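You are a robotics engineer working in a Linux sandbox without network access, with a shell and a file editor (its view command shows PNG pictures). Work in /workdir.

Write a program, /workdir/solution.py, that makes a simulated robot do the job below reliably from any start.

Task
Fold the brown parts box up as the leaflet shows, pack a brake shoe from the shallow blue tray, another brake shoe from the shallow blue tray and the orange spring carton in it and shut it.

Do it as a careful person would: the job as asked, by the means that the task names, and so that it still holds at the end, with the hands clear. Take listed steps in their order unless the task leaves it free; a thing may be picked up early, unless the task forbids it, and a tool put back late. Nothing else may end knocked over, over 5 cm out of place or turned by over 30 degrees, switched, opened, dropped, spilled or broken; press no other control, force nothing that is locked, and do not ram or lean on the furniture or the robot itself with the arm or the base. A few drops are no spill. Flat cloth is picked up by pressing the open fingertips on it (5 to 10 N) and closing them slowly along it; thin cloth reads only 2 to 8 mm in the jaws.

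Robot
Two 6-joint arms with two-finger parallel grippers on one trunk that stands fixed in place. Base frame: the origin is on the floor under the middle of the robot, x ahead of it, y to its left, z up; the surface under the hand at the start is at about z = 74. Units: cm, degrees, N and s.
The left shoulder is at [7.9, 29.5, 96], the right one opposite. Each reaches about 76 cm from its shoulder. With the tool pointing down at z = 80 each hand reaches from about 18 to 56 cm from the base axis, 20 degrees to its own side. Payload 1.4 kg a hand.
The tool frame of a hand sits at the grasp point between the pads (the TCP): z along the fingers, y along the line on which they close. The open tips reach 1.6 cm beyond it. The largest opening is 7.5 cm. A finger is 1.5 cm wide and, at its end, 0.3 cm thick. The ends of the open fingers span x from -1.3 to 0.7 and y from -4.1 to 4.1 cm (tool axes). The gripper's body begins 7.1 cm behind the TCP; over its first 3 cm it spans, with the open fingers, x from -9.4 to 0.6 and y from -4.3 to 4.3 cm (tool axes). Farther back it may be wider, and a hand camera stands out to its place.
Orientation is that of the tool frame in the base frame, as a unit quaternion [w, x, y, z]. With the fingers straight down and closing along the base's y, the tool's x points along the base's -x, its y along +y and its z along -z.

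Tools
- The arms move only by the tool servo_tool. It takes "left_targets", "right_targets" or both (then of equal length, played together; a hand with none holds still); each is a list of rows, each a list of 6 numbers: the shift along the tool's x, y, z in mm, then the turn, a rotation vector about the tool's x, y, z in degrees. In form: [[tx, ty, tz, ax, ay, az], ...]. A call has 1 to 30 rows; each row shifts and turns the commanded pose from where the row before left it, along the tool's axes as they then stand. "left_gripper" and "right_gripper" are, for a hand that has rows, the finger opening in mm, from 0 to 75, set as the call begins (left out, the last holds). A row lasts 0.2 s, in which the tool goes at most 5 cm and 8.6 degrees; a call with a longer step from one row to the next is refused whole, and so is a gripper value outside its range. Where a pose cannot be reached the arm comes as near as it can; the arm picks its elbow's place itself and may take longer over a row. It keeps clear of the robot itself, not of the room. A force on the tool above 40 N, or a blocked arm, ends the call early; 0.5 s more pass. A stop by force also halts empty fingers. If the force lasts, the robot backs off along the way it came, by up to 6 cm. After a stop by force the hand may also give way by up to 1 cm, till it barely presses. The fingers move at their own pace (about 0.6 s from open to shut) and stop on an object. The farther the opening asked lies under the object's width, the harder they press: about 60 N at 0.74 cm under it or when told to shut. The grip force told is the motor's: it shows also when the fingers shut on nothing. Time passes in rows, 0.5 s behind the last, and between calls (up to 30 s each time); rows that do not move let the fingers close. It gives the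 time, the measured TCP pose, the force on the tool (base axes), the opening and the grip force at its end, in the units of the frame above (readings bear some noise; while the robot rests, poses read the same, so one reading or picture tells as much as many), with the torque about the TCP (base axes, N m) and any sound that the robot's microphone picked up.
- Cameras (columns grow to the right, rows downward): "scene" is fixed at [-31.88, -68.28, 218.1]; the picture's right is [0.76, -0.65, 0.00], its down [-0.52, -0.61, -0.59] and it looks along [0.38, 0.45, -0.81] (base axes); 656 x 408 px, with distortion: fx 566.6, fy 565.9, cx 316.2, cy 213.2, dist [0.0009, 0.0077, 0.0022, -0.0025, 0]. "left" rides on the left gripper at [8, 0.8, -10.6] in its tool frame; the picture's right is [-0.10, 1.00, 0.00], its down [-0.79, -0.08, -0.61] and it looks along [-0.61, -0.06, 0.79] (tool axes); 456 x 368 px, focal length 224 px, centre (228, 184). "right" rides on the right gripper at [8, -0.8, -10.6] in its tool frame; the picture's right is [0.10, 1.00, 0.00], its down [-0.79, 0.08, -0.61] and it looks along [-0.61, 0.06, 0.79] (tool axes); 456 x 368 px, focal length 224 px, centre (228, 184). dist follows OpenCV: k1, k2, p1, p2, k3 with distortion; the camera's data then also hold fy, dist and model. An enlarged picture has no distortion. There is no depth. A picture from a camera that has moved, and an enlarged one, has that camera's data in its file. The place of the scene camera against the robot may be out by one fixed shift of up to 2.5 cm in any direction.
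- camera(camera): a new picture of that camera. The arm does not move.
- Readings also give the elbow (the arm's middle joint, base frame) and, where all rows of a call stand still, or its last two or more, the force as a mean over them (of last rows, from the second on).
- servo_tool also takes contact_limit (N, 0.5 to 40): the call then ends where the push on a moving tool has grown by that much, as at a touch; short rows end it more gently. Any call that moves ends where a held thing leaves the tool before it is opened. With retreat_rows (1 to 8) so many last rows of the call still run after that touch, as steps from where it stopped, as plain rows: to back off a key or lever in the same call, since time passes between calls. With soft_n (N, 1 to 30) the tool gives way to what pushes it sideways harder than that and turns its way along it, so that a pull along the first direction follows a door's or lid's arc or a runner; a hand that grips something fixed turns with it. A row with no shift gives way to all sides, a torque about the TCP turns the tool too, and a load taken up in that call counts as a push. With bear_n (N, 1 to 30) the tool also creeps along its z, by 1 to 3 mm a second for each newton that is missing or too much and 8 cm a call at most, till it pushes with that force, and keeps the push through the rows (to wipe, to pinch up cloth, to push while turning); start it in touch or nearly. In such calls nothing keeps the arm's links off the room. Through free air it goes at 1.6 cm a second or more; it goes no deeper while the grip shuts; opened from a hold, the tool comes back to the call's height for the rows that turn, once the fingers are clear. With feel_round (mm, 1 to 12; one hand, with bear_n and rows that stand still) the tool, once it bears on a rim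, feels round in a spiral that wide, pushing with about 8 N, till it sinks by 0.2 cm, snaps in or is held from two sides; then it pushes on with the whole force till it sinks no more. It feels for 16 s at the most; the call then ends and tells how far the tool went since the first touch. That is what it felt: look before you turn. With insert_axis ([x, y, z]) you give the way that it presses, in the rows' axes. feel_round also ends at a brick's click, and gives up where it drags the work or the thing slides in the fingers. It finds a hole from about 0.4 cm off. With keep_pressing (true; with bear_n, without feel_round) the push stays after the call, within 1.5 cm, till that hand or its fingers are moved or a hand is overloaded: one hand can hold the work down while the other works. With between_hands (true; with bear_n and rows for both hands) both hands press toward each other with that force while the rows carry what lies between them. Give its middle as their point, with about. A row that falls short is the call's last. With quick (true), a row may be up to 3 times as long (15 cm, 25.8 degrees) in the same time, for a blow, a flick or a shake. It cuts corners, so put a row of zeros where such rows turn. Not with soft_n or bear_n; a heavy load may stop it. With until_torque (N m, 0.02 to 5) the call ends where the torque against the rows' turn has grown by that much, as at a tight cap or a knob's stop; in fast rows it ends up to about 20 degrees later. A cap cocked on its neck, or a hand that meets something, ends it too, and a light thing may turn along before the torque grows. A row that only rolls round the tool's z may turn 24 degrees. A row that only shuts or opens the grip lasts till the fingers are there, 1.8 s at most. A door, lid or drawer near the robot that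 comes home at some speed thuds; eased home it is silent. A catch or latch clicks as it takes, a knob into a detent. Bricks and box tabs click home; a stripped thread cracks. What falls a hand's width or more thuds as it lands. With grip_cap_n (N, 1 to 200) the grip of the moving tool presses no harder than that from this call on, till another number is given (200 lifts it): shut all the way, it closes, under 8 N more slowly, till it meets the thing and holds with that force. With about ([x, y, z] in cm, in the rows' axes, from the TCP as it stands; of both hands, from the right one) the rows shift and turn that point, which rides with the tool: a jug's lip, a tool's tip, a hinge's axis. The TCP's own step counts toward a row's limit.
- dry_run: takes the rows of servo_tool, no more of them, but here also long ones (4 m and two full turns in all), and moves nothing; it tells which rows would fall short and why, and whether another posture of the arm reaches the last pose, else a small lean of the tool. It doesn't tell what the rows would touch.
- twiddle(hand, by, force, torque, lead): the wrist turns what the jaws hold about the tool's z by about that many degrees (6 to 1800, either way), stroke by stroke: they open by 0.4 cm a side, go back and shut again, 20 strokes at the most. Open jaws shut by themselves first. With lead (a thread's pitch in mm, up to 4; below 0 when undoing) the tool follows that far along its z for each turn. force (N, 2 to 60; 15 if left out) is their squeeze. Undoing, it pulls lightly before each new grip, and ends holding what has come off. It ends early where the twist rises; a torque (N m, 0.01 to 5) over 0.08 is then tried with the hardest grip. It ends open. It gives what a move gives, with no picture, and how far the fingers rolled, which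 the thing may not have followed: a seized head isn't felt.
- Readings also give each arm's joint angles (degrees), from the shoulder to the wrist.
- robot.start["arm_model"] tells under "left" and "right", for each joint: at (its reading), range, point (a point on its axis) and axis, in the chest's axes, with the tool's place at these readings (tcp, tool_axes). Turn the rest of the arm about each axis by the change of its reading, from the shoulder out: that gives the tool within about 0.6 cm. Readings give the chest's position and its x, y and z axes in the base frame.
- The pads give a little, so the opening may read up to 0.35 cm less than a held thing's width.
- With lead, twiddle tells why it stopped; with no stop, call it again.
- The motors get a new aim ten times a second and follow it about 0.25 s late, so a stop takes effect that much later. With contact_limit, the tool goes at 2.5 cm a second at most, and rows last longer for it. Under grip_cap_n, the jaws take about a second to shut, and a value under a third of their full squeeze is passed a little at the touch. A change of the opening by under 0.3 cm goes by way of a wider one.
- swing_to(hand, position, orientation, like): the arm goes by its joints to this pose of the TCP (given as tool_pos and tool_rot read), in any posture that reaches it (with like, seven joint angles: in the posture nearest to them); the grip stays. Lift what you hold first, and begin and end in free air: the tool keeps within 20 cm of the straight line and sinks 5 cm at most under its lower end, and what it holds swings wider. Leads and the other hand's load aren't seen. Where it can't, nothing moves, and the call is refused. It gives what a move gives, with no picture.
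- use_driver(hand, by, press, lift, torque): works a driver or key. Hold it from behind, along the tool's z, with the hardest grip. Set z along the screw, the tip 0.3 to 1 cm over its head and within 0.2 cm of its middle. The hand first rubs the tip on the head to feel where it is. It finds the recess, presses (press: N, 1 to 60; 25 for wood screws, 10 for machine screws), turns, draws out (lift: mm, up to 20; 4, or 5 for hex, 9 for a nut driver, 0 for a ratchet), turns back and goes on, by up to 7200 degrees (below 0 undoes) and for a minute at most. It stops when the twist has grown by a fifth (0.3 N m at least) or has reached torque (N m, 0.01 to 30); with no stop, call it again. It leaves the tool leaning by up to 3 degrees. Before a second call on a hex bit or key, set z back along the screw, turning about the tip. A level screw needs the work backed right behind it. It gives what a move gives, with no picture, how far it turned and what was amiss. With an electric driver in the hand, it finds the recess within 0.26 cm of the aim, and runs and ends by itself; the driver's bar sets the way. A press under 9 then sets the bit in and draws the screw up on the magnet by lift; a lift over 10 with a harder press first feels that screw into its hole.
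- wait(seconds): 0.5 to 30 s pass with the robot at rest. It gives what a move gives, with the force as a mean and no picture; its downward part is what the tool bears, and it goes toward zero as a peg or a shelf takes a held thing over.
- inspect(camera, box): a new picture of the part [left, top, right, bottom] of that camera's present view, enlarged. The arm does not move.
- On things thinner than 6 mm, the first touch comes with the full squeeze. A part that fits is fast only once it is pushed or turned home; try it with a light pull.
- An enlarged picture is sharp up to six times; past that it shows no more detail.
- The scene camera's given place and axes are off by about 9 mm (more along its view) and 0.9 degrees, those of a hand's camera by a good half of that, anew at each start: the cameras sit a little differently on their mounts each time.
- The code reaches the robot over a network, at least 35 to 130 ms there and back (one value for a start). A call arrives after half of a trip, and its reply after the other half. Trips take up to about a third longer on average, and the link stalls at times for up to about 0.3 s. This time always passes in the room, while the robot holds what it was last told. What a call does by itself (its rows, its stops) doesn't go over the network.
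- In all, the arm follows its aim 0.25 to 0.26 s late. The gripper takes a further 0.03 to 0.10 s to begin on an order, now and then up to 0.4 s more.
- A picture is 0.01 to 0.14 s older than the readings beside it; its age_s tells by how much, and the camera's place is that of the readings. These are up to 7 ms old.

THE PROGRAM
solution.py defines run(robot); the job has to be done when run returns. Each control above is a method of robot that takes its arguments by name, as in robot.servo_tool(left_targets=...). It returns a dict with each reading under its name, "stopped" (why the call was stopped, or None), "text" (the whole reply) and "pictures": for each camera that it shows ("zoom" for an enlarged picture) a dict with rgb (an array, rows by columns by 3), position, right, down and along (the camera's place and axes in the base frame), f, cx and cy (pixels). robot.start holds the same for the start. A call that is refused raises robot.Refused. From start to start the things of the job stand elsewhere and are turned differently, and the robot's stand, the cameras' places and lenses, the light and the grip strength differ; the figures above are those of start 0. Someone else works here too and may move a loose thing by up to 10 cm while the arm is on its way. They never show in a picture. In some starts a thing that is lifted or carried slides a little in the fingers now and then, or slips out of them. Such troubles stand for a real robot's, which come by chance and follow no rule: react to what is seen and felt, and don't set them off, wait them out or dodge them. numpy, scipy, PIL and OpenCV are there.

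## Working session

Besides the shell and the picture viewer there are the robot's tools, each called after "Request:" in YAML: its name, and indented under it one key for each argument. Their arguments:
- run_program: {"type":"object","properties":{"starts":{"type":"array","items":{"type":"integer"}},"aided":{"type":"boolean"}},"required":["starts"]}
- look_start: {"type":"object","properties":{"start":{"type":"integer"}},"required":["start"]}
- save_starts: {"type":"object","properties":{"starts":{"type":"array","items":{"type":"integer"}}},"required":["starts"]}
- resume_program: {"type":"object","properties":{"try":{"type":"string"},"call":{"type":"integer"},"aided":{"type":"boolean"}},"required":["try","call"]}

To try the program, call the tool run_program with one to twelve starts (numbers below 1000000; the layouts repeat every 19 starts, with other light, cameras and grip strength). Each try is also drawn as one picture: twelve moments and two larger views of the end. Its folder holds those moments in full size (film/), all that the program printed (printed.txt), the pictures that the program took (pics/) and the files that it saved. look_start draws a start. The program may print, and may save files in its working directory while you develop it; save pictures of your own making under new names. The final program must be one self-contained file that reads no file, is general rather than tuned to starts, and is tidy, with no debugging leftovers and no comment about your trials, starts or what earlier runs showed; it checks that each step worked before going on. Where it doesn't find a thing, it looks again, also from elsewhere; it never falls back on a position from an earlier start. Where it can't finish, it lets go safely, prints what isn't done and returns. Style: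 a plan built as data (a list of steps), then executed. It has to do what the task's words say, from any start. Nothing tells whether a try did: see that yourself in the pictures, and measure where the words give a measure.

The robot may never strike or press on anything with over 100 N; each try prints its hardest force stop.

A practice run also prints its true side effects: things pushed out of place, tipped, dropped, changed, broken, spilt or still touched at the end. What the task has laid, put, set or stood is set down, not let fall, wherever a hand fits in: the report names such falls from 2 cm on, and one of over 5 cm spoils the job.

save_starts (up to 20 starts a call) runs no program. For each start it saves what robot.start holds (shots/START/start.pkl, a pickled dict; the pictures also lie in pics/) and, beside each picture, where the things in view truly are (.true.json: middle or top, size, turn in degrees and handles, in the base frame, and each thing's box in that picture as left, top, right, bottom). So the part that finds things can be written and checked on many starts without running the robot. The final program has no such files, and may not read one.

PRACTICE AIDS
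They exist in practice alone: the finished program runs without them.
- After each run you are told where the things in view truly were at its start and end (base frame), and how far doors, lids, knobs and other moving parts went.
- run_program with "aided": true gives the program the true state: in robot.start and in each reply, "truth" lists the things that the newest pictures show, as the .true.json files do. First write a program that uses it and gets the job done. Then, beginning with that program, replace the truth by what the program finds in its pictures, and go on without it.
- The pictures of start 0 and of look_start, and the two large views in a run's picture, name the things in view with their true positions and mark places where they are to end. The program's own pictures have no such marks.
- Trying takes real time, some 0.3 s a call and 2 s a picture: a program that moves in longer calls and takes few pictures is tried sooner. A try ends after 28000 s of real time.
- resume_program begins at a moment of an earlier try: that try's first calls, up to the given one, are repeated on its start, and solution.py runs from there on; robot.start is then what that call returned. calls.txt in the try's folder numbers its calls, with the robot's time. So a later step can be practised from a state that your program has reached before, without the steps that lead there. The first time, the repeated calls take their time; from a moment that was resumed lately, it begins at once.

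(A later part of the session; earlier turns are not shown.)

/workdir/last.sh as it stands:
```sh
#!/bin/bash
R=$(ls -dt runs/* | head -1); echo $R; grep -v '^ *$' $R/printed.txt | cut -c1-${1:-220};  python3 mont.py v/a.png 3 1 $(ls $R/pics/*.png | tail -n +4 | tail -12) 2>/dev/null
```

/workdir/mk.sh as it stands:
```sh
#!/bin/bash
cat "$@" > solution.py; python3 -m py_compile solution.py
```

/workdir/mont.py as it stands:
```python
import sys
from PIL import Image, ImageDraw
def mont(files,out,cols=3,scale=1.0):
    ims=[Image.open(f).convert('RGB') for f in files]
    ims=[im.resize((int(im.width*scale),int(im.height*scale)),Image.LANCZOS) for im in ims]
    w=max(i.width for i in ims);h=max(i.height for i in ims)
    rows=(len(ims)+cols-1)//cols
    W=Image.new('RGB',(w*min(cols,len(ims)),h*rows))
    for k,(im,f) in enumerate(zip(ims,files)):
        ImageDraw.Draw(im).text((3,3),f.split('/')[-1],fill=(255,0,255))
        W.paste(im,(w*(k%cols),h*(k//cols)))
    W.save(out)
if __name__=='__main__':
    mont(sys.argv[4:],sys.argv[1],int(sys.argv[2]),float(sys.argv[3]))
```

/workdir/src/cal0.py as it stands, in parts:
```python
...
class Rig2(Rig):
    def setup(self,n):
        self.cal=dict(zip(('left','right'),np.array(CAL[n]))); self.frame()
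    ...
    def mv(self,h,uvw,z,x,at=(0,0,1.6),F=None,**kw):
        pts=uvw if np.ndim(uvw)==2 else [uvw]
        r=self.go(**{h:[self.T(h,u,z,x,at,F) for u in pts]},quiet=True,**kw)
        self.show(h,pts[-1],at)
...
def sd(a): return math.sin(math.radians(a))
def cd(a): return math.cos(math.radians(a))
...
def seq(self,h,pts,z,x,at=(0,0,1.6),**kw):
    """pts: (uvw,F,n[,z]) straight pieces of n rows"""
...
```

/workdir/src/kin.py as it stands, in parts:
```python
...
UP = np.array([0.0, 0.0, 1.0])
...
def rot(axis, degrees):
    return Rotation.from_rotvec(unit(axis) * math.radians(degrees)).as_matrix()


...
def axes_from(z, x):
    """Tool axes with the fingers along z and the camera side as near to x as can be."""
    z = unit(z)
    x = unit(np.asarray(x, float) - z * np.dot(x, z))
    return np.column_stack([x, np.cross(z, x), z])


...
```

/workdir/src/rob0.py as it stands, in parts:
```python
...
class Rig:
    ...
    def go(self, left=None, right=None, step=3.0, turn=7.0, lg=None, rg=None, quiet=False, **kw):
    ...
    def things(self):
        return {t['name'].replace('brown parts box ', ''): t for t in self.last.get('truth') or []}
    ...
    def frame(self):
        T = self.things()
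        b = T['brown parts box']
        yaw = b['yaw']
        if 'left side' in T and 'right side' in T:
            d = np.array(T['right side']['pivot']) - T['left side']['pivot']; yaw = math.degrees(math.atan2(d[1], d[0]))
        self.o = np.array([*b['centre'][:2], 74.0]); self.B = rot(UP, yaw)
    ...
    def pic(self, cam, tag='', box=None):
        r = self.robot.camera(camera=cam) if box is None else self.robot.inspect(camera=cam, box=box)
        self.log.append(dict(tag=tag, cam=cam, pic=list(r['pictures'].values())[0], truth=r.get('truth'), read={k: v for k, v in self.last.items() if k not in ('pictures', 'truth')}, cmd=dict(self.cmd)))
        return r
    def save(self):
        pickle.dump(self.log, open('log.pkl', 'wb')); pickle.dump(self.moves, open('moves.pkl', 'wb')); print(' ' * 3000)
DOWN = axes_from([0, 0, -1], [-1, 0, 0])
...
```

```bash
cd /workdir && ./last.sh 250
```

```text
runs/017_start12
cap 3 [(-3, 0.7, 5.81, 6.9, -0.11), (0, 4.5, 5.8, 6.5, 0.27), (3, 8.0, 5.8, 5.4, 0.61), (8, 0.1, 4.07, 0.1, 0.77)] -> 0.1
   flat -0.0
cap 4 [(-3, 2.8, 5.38, 5.5, 0.08), (0, 5.9, 5.37, 5.1, 0.36), (3, 9.2, 5.34, 4.6, 0.68), (8, 0.1, 3.93, 0.0, 0.81)] -> 0.1
   flat -0.0
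cap 5 [(-3, 0.7, 6.23, 8.4, -0.08), (0, 4.8, 6.22, 7.6, 0.28), (3, 8.1, 6.19, 6.7, 0.61), (8, 14.0, 6.16, 5.2, 1.11), (14, 0.1, 4.3, 0.0, 1.22)] -> 0.1
   flat -0.0
cap 7 [(-3, 1.3, 6.23, 8.9, -0.05), (0, 4.6, 6.22, 8.4, 0.26), (3, 8.1, 6.23, 7.3, 0.55), (8, 14.2, 6.16, 5.7, 1.09), (14, 0.3, 4.7, 0.1, 1.32)] -> 0.3
   flat 0.0
cap 12 [(-3, 1.0, 6.32, 9.4, -0.08), (0, 4.6, 6.28, 8.5, 0.23), (3, 8.0, 6.28, 7.9, 0.55), (8, 0.8, 4.32, 0.1, 0.77)] -> 0.8
   flat 0.0
cap 20 [] -> 1.3
   flat 0.0
cap 5 [(-4.5, 1.8, 5.28, 4.0, -0.02), (0, 6.8, 5.18, 12.0, 0.43), (3, 0.2, 1.35, 0.0, 0.25)] -> 0.2
   flat 0.0
cap 7 [(-4.5, 1.9, 5.18, 6.3, 0.0), (0, 6.3, 5.2, 5.1, 0.43), (3, 9.2, 5.19, 5.2, 0.66), (8, 0.7, 4.07, 0.0, 0.88)] -> 0.7
   flat 0.0
cap 12 [(-4.5, 1.9, 5.18, 8.5, 0.01), (0, 6.1, 5.15, 8.2, 0.41), (3, 9.3, 5.15, 6.7, 0.68), (8, 13.4, 4.87, 7.8, 1.07)] -> 0.8
   flat 0.0
```

View /workdir/v/a.png

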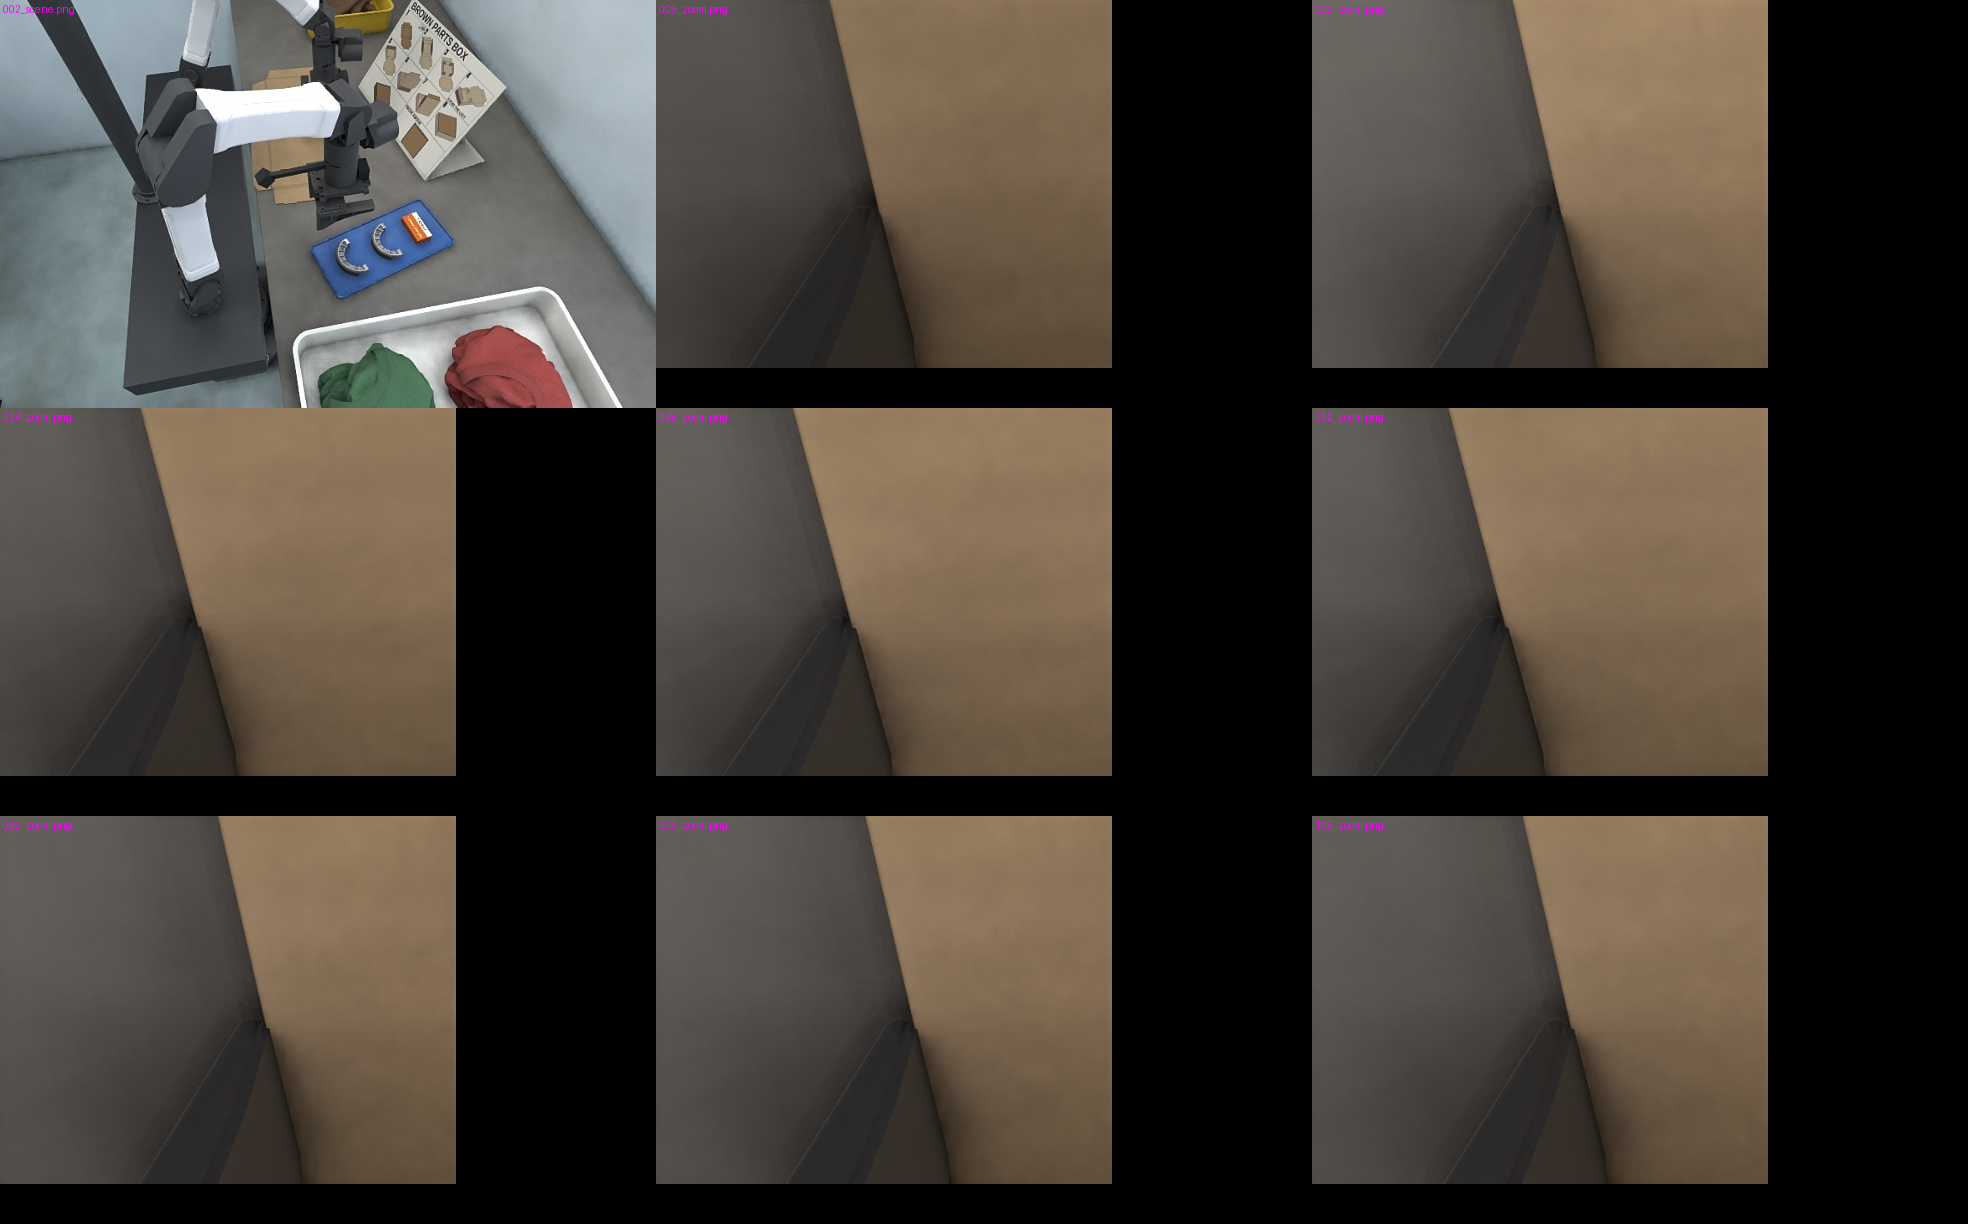

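```bash
cd /workdir
cat > exp/e15.py <<'EOF'
def ang(g,name): return g.things().get(name,{}).get('now')
def ratchet(g,h,name,hinge,d,x,L,n,P=22,inset=1.4):
    hinge=np.array(hinge,float); d=np.array(d,float)
    Z=lambda t: -d*sd(t)-UP*cd(t)
    sy=np.sign(axes_from(Z(0),x)[:,1]@d)
    AT=lambda o:(-0.15,sy*o/2,1.6)
    G=h[0]+'g'; o=L+inset+0.5; t0=-2.5
    piv=hinge+d*inset+UP*0.25
    for k in range(n):
        o=7.0
        g.mv(h,piv+UP*1.0,Z(t0),x,AT(o),**{G:o*10})
        g.seq(h,[(piv,[0,0,-3],2),(piv,[0,0,-P],3)],Z(t0),x,AT(o))
        g.seq(h,[(piv,[0,0,-P],6)],Z(t0),x,AT(o),grip_cap_n=8,**{G:0})
        out=[]
        for t,cap in ((0,8),(5,14),(13,16),(21,18),(29,18)):
            o=g.last[h+'_opening']
            if o<4.5 and (ang(g,name) or 0)<20: break
            g.seq(h,[(piv,list(-P*UP-d*max(0,P*math.tan(math.radians(t))-8)),3,Z(t))],Z(t),x,AT(o),grip_cap_n=cap,**{G:0})
            o=g.last[h+'_opening']
            out.append((t,ang(g,name),o,g.last[h+'_grip_force']))
        g.pic(h)
        g.seq(h,[(piv,[0,0,-P],4,Z(max(t-18,0)))],Z(t),x,AT(o)); out.append(ang(g,name))
        g.seq(h,[(piv,[0,0,-4],3,Z(max(t-18,0))),(piv+UP*1.0,None,2,Z(0))],Z(t),x,AT(7),**{G:70})
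        print(out,'->',ang(g,name)); g.frame()
def run(robot):
    g=Rig2(robot); g.setup(12); Rig2.show=lambda *a:0
    g.go(left=([40,18,84],rot(UP,80)@DOWN),right=([30,-20,96],DOWN),lg=75,rg=75,quiet=True)
    g.pic('scene')
    ratchet(g,'left','right side',[9.65,0,0],[-1,0,0],[0,-1,0],5.1,7)
    for k in range(3):
        g.last=robot.wait(seconds=20); print(ang(g,'right side'))
    g.save()
EOF
./mk.sh src/kin.py src/rob0.py src/cal0.py exp/e15.py
```

```text
(no output)
```

Request:
run_program:
  starts: [12]
  aided: true

```text
start 12: the program ran to its end; ended at 28 s after 17 calls; force stops 1, the hardest at 40 N; side effects: kit box is still touched; picture: runs/018_start12/film.png
truly, at the start (base frame, cm): brown parts box middle [33.1, 17.9, 74.1], turned -4.0 degrees; brake shoe middle [37.2, -21.4, 75.4], turned 109.0 degrees; brown parts box inside top [33.1, 18.1, 74.3], turned -4.0 degrees; brake shoe middle [46.3, -18.7, 75.4], turned 102.0 degrees; orange spring carton middle [55.4, -16.1, 75.4], turned 102.0 degrees; green t-shirt middle [35.5, -53.3, 79.3], its own corners (two of the hem, then the upper outer ends) [[42.1, -52.4, 74.6], [40.9, -49.8, 74.5], [44.2, -53.5, 74.5], [37.7, -42.7, 79.8]], the middle of its top edge [32.3, -49.6, 84.7], 11% lying open; brown parts box front wall middle [32.4, 6.2, 74.1], turned to -0.0 degrees (shut 90.0, open 0.0); large white tub middle [48.5, -54.0, 78.2], turned -90.0 degrees; brown parts box wall top middle [32.2, 3.3, 74.1], turned to -0.0 degrees (shut 90.0, open 0.0); brown parts box inner wall middle [32.0, 0.5, 74.1], turned to -0.0 degrees (shut 90.0, open 0.0); brown parts box left side middle [20.9, 18.7, 74.1], turned to 0.0 degrees (shut 90.0, open 0.0);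 brown parts box right front ear middle [44.5, 5.4, 74.1], turned to -0.0 degrees (shut 90.0, open 0.0); brown parts box right side middle [45.3, 17.1, 74.1], turned to 0.0 degrees (shut 90.0, open 0.0); brown parts box back wall middle [33.9, 29.6, 74.1], turned to -0.0 degrees (shut 90.0, open 0.0); red t-shirt middle [59.3, -53.4, 79.3], its own corners (two of the hem, then the upper outer ends) [[58.4, -46.9, 74.6], [55.8, -48.1, 74.5], [59.5, -44.8, 74.5], [48.7, -51.3, 79.8]], the middle of its top edge [55.6, -56.7, 84.7], 11% lying open; brown parts box left back ear middle [21.7, 30.4, 74.1], turned to 0.0 degrees (shut 90.0, open 0.0)
truly, at the end (base frame, cm): brown parts box middle [33.4, 17.9, 74.1], turned -4.0 degrees; brake shoe middle [37.2, -21.4, 75.4], turned 109.0 degrees; brown parts box inside top [33.4, 18.1, 74.3], turned -4.0 degrees; brake shoe middle [46.3, -18.7, 75.4], turned 102.0 degrees; orange spring carton middle [55.4, -16.1, 75.4], turned 102.0 degrees; brown parts box right side middle [45.6, 17.1, 74.6], turned to 9.0 degrees (shut 90.0, open 0.0); brown parts box right front ear middle [44.8, 5.4, 74.5], turned to -0.0 degrees (shut 90.0, open 0.0); brown parts box right back ear middle [46.4, 28.8, 74.6], turned to 0.0 degrees (shut 90.0, open 0.0); brown parts box front wall middle [32.6, 6.2, 74.2], turned to 0.4 degrees (shut 90.0, open 0.0); brown parts box back wall middle [34.2, 29.6, 74.2], turned to 0.1 degrees (shut 90.0, open 0.0); brown parts box wall top middle [32.4, 3.3, 74.2], turned to -0.1 degrees (shut 90.0, open 0.0); brown parts box inner wall middle [32.2, 0.5, 74.2], turned to -0.1 degrees (shut 90.0, open 0.0); box leaflet middle [68.2, 20.9, 87.3], turned -79.0 degrees; brown parts box right lid wing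 middle [46.2, 40.4, 74.2], turned to 0.0 degrees (shut 90.0, open 0.0); brown parts box left side middle [21.2, 18.8, 74.2], turned to 0.0 degrees (shut 90.0, open 0.0); brown parts box lid middle [35.0, 40.8, 74.2], turned to -0.1 degrees (shut 90.0, open 0.0)
truly, parts that move: brown parts box front wall turns from 90 (shut) to 0 (open) degrees: -0 at the start, -0 to 0.4 on the way, 0.4 at the end; brown parts box wall top turns from 90 (shut) to 0 (open) degrees: -0 at the start, -0.1 to -0 on the way, -0.1 at the end; brown parts box inner wall turns from 90 (shut) to 0 (open) degrees: -0 at the start, -0.1 to -0 on the way, -0.1 at the end; brown parts box left side turns from 90 (shut) to 0 (open) degrees: 0 at the start, 0 to 0 on the way, 0 at the end; brown parts box right front ear turns from 90 (shut) to 0 (open) degrees: -0 at the start, -0 to -0 on the way, -0 at the end; brown parts box right side turns from 90 (shut) to 0 (open) degrees: 0 at the start, 0 to 20 on the way, 9 at the end; brown parts box back wall turns from 90 (shut) to 0 (open) degrees: -0 at the start, -0 to 0.1 on the way, 0.1 at the end; brown parts box left back ear turns from 90 (shut) to 0 (open) degrees: 0 at the start, 0 to 0 on the way, 0 at the end
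```

```bash
cd /workdir && ./last.sh 250
```

```text
runs/018_start12
[(0, 3.2, 6.4, 9.8), (5, 10.1, 6.32, 16.1), (13, 20.0, 6.27, 11.6), (21, 7.5, 5.21, 0.1), (29, 7.5, 3.09, 0.0), 7.5] -> 7.5
   STOP stopped in row 1 (left hand): the force on the tool passed its limit at 40 N (the readings are from after the stop); the commanded pose is now the measured one []
```

```bash
cd /workdir && cat > exp/mv.py <<'EOF'
import pickle,sys,glob,os,numpy as np
R=max(glob.glob('runs/*'),key=os.path.getmtime)
M=pickle.load(open(R+'/moves.pkl','rb'))
for i,m in list(enumerate(M))[int(sys.argv[1]):]:
    r=m['read']
    for h in m['hands']:
        print(i+1,h[0],r['time'],np.round(m['cmd'][h][0],1),r[h+'_tool_pos'],r[h+'_wrist_force'],r[h+'_opening'],r[h+'_grip_force'],{t['name'][16:]:t['now'] for t in r.get('truth') or [] if abs(t.get('now',0))>1})
EOF
python3 exp/mv.py 0
```

```text
1 l 3.0 [40. 18. 84.] [40.03, 18.0, 84.23] [-0.6, 0.4, 0.5] 7.48 0.1 {}
1 r 3.0 [ 30. -20.  96.] [30.11, -20.05, 96.02] [0.8, 1.1, 0.1] 7.51 0.1 {}
2 l 4.3 [44.6 16.9 76.5] [44.59, 16.94, 76.64] [-4.4, 1.1, 0.8] 7.01 0.0 {}
3 l 5.9 [43.7 18.9 70.3] [44.73, 17.2, 75.31] [-5.8, 1.3, 23.5] 6.99 0.0 {}
4 l 12.5 [43.7 18.9 70.3] [44.67, 17.09, 75.32] [-3.0, 0.7, 23.4] 6.41 10.0 {}
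5 l 13.8 [42.5 19.1 70.6] [44.59, 17.11, 75.42] [0.6, 0.9, 22.7] 6.4 9.8 {'right side': 3.2}
6 l 15.5 [40.8 19.4 70.8] [44.39, 17.11, 75.65] [-0.1, 1.8, 23.3] 6.32 16.1 {'right side': 10.1}
7 l 16.8 [38.2 19.8 71. ] [43.79, 17.18, 75.81] [1.8, 0.4, 20.5] 6.27 11.6 {'right side': 20.0}
8 l 18.0 [36.1 20.2 70.8] [43.3, 17.23, 75.85] [0.6, 1.3, 20.5] 5.21 0.1 {'right side': 7.5}
9 l 19.2 [36.9 20.1 71.1] [42.73, 17.51, 75.62] [-4.4, 1.5, 17.9] 3.09 0.0 {'right side': 7.5}
10 l 20.8 [36.2 20.  70.9] [41.93, 17.51, 75.23] [-3.2, 1.7, 22.7] 0.0 34.8 {'right side': 7.5}
11 l 22.6 [44.6 16.9 76.6] [44.46, 16.86, 76.68] [-2.5, 0.7, 0.9] 6.96 0.0 {'right side': 7.5}
12 l 23.4 [45.2 16.9 76.5] [45.15, 16.91, 76.59] [-3.4, 0.6, 0.2] 6.96 0.1 {'right side': 7.5}
13 l 25.0 [44.2 18.9 70.1] [45.21, 17.16, 75.29] [-3.6, 0.5, 23.4] 6.95 0.1 {'right side': 7.5}
14 l 28.2 [44.2 18.9 70.1] [45.22, 16.77, 75.53] [2.7, 0.6, -0.1] 5.69 0.3 {'right side': 9.0}
```

```bash
cd /workdir && python3 - <<'EOF'
s=open('exp/e15.py').read()
s=s.replace("(piv,[0,0,-P],3)],Z(t0)","(piv,[0,0,-13],3)],Z(t0)").replace("(piv,[0,0,-P],6)","(piv,[0,0,-13],2)")
s=s.replace("        o=7.0\n","        o=7.0; t0=-2.5 if ang(g,name)<5 else -1\n")
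s=s.replace("((0,8),(5,14),(13,16),(21,18),(29,18))","((2,8),(9,14),(16,17),(23,19),(30,21))").replace("if o<4.5 and","if o<5.3 and")
open('exp/e15.py','w').write(s)
EOF
./mk.sh src/kin.py src/rob0.py src/cal0.py exp/e15.py
```

```text
(no output)
```

Request:
run_program:
  starts: [12]
  aided: true

```text
start 12: the program ran to its end; ended at 197 s after 81 calls; force stops 0; side effects: none; picture: runs/019_start12/film.png
truly, at the start (base frame, cm): brown parts box middle [33.1, 17.9, 74.1], turned -4.0 degrees; brake shoe middle [37.2, -21.4, 75.4], turned 109.0 degrees; brown parts box inside top [33.1, 18.1, 74.3], turned -4.0 degrees; brake shoe middle [46.3, -18.7, 75.4], turned 102.0 degrees; orange spring carton middle [55.4, -16.1, 75.4], turned 102.0 degrees; green t-shirt middle [35.5, -53.3, 79.3], its own corners (two of the hem, then the upper outer ends) [[42.1, -52.4, 74.6], [40.9, -49.8, 74.5], [44.2, -53.5, 74.5], [37.7, -42.7, 79.8]], the middle of its top edge [32.3, -49.6, 84.7], 11% lying open; brown parts box front wall middle [32.4, 6.2, 74.1], turned to -0.0 degrees (shut 90.0, open 0.0); large white tub middle [48.5, -54.0, 78.2], turned -90.0 degrees; brown parts box wall top middle [32.2, 3.3, 74.1], turned to -0.0 degrees (shut 90.0, open 0.0); brown parts box inner wall middle [32.0, 0.5, 74.1], turned to -0.0 degrees (shut 90.0, open 0.0); brown parts box left side middle [20.9, 18.7, 74.1], turned to 0.0 degrees (shut 90.0, open 0.0); brown parts box right front ear middle [44.5, 5.4, 74.1], turned to -0.0 degrees (shut 90.0, open 0.0); brown parts box right side middle [45.3, 17.1, 74.1], turned to 0.0 degrees (shut 90.0, open 0.0); brown parts box back wall middle [33.9, 29.6, 74.1], turned to -0.0 degrees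 (shut 90.0, open 0.0); red t-shirt middle [59.3, -53.4, 79.3], its own corners (two of the hem, then the upper outer ends) [[58.4, -46.9, 74.6], [55.8, -48.1, 74.5], [59.5, -44.8, 74.5], [48.7, -51.3, 79.8]], the middle of its top edge [55.6, -56.7, 84.7], 11% lying open; brown parts box left back ear middle [21.7, 30.4, 74.1], turned to 0.0 degrees (shut 90.0, open 0.0)
truly, at the end (base frame, cm): brown parts box middle [31.3, 18.8, 74.1], turned -4.0 degrees; brake shoe middle [37.2, -21.4, 75.4], turned 109.0 degrees; brown parts box inside top [31.4, 19.0, 74.3], turned -4.0 degrees; brake shoe middle [46.3, -18.7, 75.4], turned 102.0 degrees; orange spring carton middle [55.4, -16.1, 75.4], turned 102.0 degrees; brown parts box right side middle [43.1, 18.0, 75.5], turned to 32.4 degrees (shut 90.0, open 0.0); brown parts box right front ear middle [42.3, 6.3, 75.5], turned to -0.1 degrees (shut 90.0, open 0.0); brown parts box right back ear middle [43.9, 29.6, 75.5], turned to -0.0 degrees (shut 90.0, open 0.0); brown parts box front wall middle [30.6, 7.1, 74.2], turned to 0.5 degrees (shut 90.0, open 0.0); brown parts box back wall middle [32.1, 30.5, 74.2], turned to 0.0 degrees (shut 90.0, open 0.0); brown parts box wall top middle [30.4, 4.2, 74.2], turned to -0.1 degrees (shut 90.0, open 0.0); brown parts box inner wall middle [30.2, 1.4, 74.2], turned to -0.1 degrees (shut 90.0, open 0.0); brown parts box right lid wing middle [44.1, 41.2, 74.2], turned to 0.1 degrees (shut 90.0, open 0.0); brown parts box left side middle [19.2, 19.6, 74.2], turned to 0.1 degrees (shut 90.0, open 0.0); box leaflet middle [68.2, 20.9, 87.3], turned -79.0 degrees; brown parts box lid middle [32.9, 41.7, 74.2], turned to -0.0 degrees (shut 90.0, open 0.0)
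truly, parts that move: brown parts box front wall turns from 90 (shut) to 0 (open) degrees: -0 at the start, -0 to 0.7 on the way, 0.5 at the end; brown parts box wall top turns from 90 (shut) to 0 (open) degrees: -0 at the start, -0.1 to -0 on the way, -0.1 at the end; brown parts box inner wall turns from 90 (shut) to 0 (open) degrees: -0 at the start, -0.1 to -0 on the way, -0.1 at the end; brown parts box left side turns from 90 (shut) to 0 (open) degrees: 0 at the start, 0 to 0.1 on the way, 0.1 at the end; brown parts box right front ear turns from 90 (shut) to 0 (open) degrees: -0 at the start, -0.1 to -0 on the way, -0.1 at the end; brown parts box right side turns from 90 (shut) to 0 (open) degrees: 0 at the start, 0 to 65.6 on the way, 32.4 at the end; brown parts box back wall turns from 90 (shut) to 0 (open) degrees: -0 at the start, -0 to 0.2 on the way, 0 at the end; brown parts box left back ear turns from 90 (shut) to 0 (open) degrees: 0 at the start, 0 to 0 on the way, 0 at the end
```

```bash
cd /workdir && ./last.sh 250
```

```text
runs/019_start12
[(2, 5.8, 6.27, 6.3), (9, 15.1, 6.17, 13.4), (16, 24.0, 6.01, 11.4), (23, 6.2, 2.46, 0.1), 6.2] -> 6.2
[(2, 10.1, 6.49, 6.0), (9, 19.0, 6.4, 13.1), (16, 28.4, 6.21, 10.8), (23, 30.8, 5.33, 2.2), (30, 9.3, 2.87, 0.0), 6.4] -> 8.5
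[(2, 13.0, 6.01, 0.9), (9, 21.7, 5.82, 12.7), (16, 26.9, 4.77, 16.5), (23, 34.4, 4.76, 15.8), (30, 41.1, 4.76, 17.1), 24.4] -> 15.8
[(2, 17.7, 5.34, 0.1), (9, 25.9, 5.07, 9.6), (16, 32.5, 4.7, 16.0), (23, 39.5, 4.69, 15.4), (30, 46.7, 4.68, 16.9), 29.9] -> 20.4
[(2, 25.0, 4.82, 11.8), (9, 33.0, 4.8, 9.4), (16, 39.8, 4.59, 15.8), (23, 47.2, 4.56, 17.4), (30, 54.3, 4.52, 17.5), 37.5] -> 25.0
[(2, 30.3, 5.21, 7.1), (9, 38.0, 4.45, 15.9), (16, 45.5, 4.39, 14.0), (23, 53.2, 4.35, 16.7), (30, 60.4, 4.28, 17.2), 43.9] -> 29.1
[(2, 35.1, 5.36, 10.0), (9, 43.9, 5.17, 8.4), (16, 50.3, 4.24, 14.0), (23, 58.4, 4.14, 15.1), (30, 65.6, 4.07, 17.4), 49.3] -> 32.4
32.4
32.4
32.4
```

```bash
cd /workdir
tail -3 runs/019_start12/calls.txt; cat > exp/e16.py <<'EOF'
def run(robot):
    g=Rig2(robot); g.last=robot.wait(seconds=0.5); g.setup(12)
    zl=[0,0,-1]
    g.mv('left',[12,0,9],zl,[0,-1,0],grip_cap_n=200,lg=50)
    g.mv('left',[16,4,9],zl,[-1,0,0])
    zr=[0,0.8,-1]; xr=[0,-1,0]
    g.mv('right',[-1,-6,6],zr,xr,rg=60); g.pic('right')
    at=(0.5,0,1.6)
    g.mv('right',[-1,-6,1],zr,xr,at)
    g.seq('right',[([-1,-6,0.3],[0,0,-3],2),([-1,-6,0.3],[0,8,-20],4)],zr,xr,at)
    g.mv('left',[16,4,1],zl,[-1,0,0],at)
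    for a in (90,110,130,150,175):
        P=lambda b:[9.65+3.8*cd(b)+0.15*sd(b),4,0.15+3.8*sd(b)-0.15*cd(b)]
        F=lambda b:[-6*sd(b),0,6*cd(b)]
        g.seq('left',[([14,4,1.5],None,2)]+[(P(b),F(b),2) for b in range(60,a+1,10)]+[(P(a),F(a),2)],zl,[-1,0,0],at)
        g.seq('left',[(P(b),None,1) for b in range(a,50,-15)]+[([15,4,2],None,2)],zl,[-1,0,0],at)
    g.pic('right')
    g.save()
EOF
./mk.sh src/kin.py src/rob0.py src/cal0.py exp/e16.py
```

```text
79 155.6 s wait
80 176.3 s wait
81 196.9 s wait
```

Request:
resume_program:
  try: "019_start12"
  call: 78
  aided: true

```text
start 12: the program ran to its end; ended at 183 s after 19 calls; force stops 0; side effects: kit box is still touched; picture: runs/020_start12/film.png
truly, at the start (base frame, cm): brown parts box middle [33.1, 17.9, 74.1], turned -4.0 degrees; brake shoe middle [37.2, -21.4, 75.4], turned 109.0 degrees; brown parts box inside top [33.1, 18.1, 74.3], turned -4.0 degrees; brake shoe middle [46.3, -18.7, 75.4], turned 102.0 degrees; orange spring carton middle [55.4, -16.1, 75.4], turned 102.0 degrees; green t-shirt middle [35.5, -53.3, 79.3], its own corners (two of the hem, then the upper outer ends) [[42.1, -52.4, 74.6], [40.9, -49.8, 74.5], [44.2, -53.5, 74.5], [37.7, -42.7, 79.8]], the middle of its top edge [32.3, -49.6, 84.7], 11% lying open; brown parts box front wall middle [32.4, 6.2, 74.1], turned to -0.0 degrees (shut 90.0, open 0.0); large white tub middle [48.5, -54.0, 78.2], turned -90.0 degrees; brown parts box wall top middle [32.2, 3.3, 74.1], turned to -0.0 degrees (shut 90.0, open 0.0); brown parts box inner wall middle [32.0, 0.5, 74.1], turned to -0.0 degrees (shut 90.0, open 0.0); brown parts box left side middle [20.9, 18.7, 74.1], turned to 0.0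 degrees (shut 90.0, open 0.0); brown parts box right front ear middle [44.5, 5.4, 74.1], turned to -0.0 degrees (shut 90.0, open 0.0); brown parts box right side middle [45.3, 17.1, 74.1], turned to 0.0 degrees (shut 90.0, open 0.0); brown parts box back wall middle [33.9, 29.6, 74.1], turned to -0.0 degrees (shut 90.0, open 0.0); red t-shirt middle [59.3, -53.4, 79.3], its own corners (two of the hem, then the upper outer ends) [[58.4, -46.9, 74.6], [55.8, -48.1, 74.5], [59.5, -44.8, 74.5], [48.7, -51.3, 79.8]], the middle of its top edge [55.6, -56.7, 84.7], 11% lying open; brown parts box left back ear middle [21.7, 30.4, 74.1], turned to 0.0 degrees (shut 90.0, open 0.0)
truly, at the end (base frame, cm): brown parts box middle [30.6, 19.7, 74.1], turned 0.0 degrees; brake shoe middle [37.2, -21.4, 75.4], turned 109.0 degrees; brown parts box inside top [30.6, 19.8, 74.3], turned 0.0 degrees; brake shoe middle [46.3, -18.7, 75.4], turned 102.0 degrees; orange spring carton middle [55.4, -16.1, 75.4], turned 102.0 degrees; brown parts box front wall middle [30.7, 7.9, 74.2], turned to 0.3 degrees (shut 90.0, open 0.0); brown parts box right side middle [40.5, 19.7, 76.7], turned to 85.3 degrees (shut 90.0, open 0.0); brown parts box wall top middle [30.7, 5.0, 74.2], turned to -0.1 degrees (shut 90.0, open 0.0); brown parts box inner wall middle [30.7, 2.2, 74.2], turned to -0.1 degrees (shut 90.0, open 0.0); brown parts box right back ear middle [41.4, 31.2, 76.6], turned to -19.0 degrees (shut 90.0, open 0.0); brown parts box left front ear middle [18.5, 7.9, 74.2], turned to 0.2 degrees (shut 90.0, open 0.0); brown parts box right front ear middle [41.5, 8.1, 76.6], turned to -19.0 degrees (shut 90.0, open 0.0); brown parts box left side middle [18.4, 19.6, 74.2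], turned to 0.1 degrees (shut 90.0, open 0.0); brown parts box back wall middle [30.6, 31.4, 74.2], turned to 0.0 degrees (shut 90.0, open 0.0); box leaflet middle [68.2, 20.9, 87.3], turned -79.0 degrees; brown parts box left back ear middle [18.4, 31.3, 74.2], turned to 0.0 degrees (shut 90.0, open 0.0)
truly, parts that move: brown parts box front wall turns from 90 (shut) to 0 (open) degrees: -0 at the start, -0 to 0.7 on the way, 0.3 at the end; brown parts box wall top turns from 90 (shut) to 0 (open) degrees: -0 at the start, -0.1 to -0 on the way, -0.1 at the end; brown parts box inner wall turns from 90 (shut) to 0 (open) degrees: -0 at the start, -0.1 to -0 on the way, -0.1 at the end; brown parts box left side turns from 90 (shut) to 0 (open) degrees: 0 at the start, 0 to 0.1 on the way, 0.1 at the end; brown parts box right front ear turns from 90 (shut) to 0 (open) degrees: -0 at the start, -40.1 to -0 on the way, -19 at the end; brown parts box right side turns from 90 (shut) to 0 (open) degrees: 0 at the start, 0 to 150.4 on the way, 85.3 at the end; brown parts box back wall turns from 90 (shut) to 0 (open) degrees: -0 at the start, -0 to 0.2 on the way, 0 at the end; brown parts box left back ear turns from 90 (shut) to 0 (open) degrees: 0 at the start, 0 to 0 on the way, 0 at the end
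```

```bash
cd /workdir && ./last.sh 200
```

```text
runs/020_start12
1 l [12  0  9] is [11.99  0.    8.71] F [0.1, -0.5, -1.6] [31.3, 18.8, 74.1] -4.0 0 {'right side': 32.4} 
2 l [16  4  9] is [16.19  4.2   9.02] F [-6.7, 0.6, 0.0] [31.3, 18.8, 74.1] -4.0 0 {'right side': 32.4} 
3 r [-1 -6  6] is [-1.   -6.25  5.97] F [-1.7, -2.9, 1.0] [31.3, 18.8, 74.1] -4.0 0 {'right side': 32.4} 
4 r [-1 -6  1] is [-0.86 -5.97  1.17] F [-0.7, 0.2, 1.1] [31.3, 18.8, 74.1] -4.0 0 {'right side': 32.4} 
5 r [-1.  -6.   0.3] is [-1.33 -6.43  0.04] F [-2.5, -11.6, 22.3] [31.3, 18.8, 74.1] -4.0 0 {'right side': 32.4} 
6 l [16  4  1] is [16.34  4.09  1.18] F [-4.4, 1.4, 1.1] [31.3, 18.8, 74.1] -4.0 0 {'right side': 32.4} 
7 l [9.8 4.  4. ] is [8.75 4.73 3.55] F [6.2, 1.0, -1.1] [31.0, 19.2, 74.1] -2.0 0 {'right side': 97.2} 
8 l [15  4  2] is [15.28  4.09  2.2 ] F [4.2, -1.1, -0.6] [31.0, 19.2, 74.1] -2.0 0 {'right side': 47.9} 
9 l [8.5 4.  3.8] is [7.41 4.41 3.46] F [4.7, 0.7, 0.8] [30.7, 19.5, 74.1] 0.0 0 {'right side': 113.3} 
10 l [15  4  2] is [15.17  4.09  2.13] F [-4.7, 1.3, 0.5] [30.7, 19.5, 74.1] 0.0 0 {'right side': 56.6} 
11 l [7.3 4.  3.2] is [5.63 4.35 3.31] F [3.7, 0.1, 5.6] [30.7, 19.6, 74.1] 0.0 0 {'right side': 136.1, 'right back ear': -3.0, 'right front ear': -3.0} 
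12 l [15  4  2] is [15.04  3.92  2.13] F [-5.0, 0.7, 0.8] [30.7, 19.6, 74.1] 0.0 0 {'right side': 72.0, 'right back ear': -1.1, 'right front ear': -1.1} 
13 l [6.4 4.  2.2] is [5.15 4.27 3.03] F [2.3, 1.4, 9.2] [30.7, 19.6, 74.1] 0.0 0 {'right side': 142.7, 'right back ear': -17.4, 'right front ear': -17.4} 
14 l [15  4  2] is [14.99  3.87  2.07] F [-4.7, 0.6, 1.2] [30.7, 19.6, 74.1] 0.0 0 {'right side': 79.7, 'right back ear': -3.7, 'right front ear': -3.7} 
15 l [5.9 4.  0.6] is [4.78 4.3  2.47] F [-0.4, 1.2, 15.7] [30.6, 19.6, 74.1] 0.0 0 {'right side': 150.4, 'right back ear': -40.0, 'right front ear': -40.1} 
16 l [15  4  2] is [14.91  3.92  2.16] F [-3.7, 1.0, -0.3] [30.6, 19.7, 74.1] 0.0 0 {'right side': 85.3, 'right back ear': -19.0, 'right front ear': -19.0} 
```

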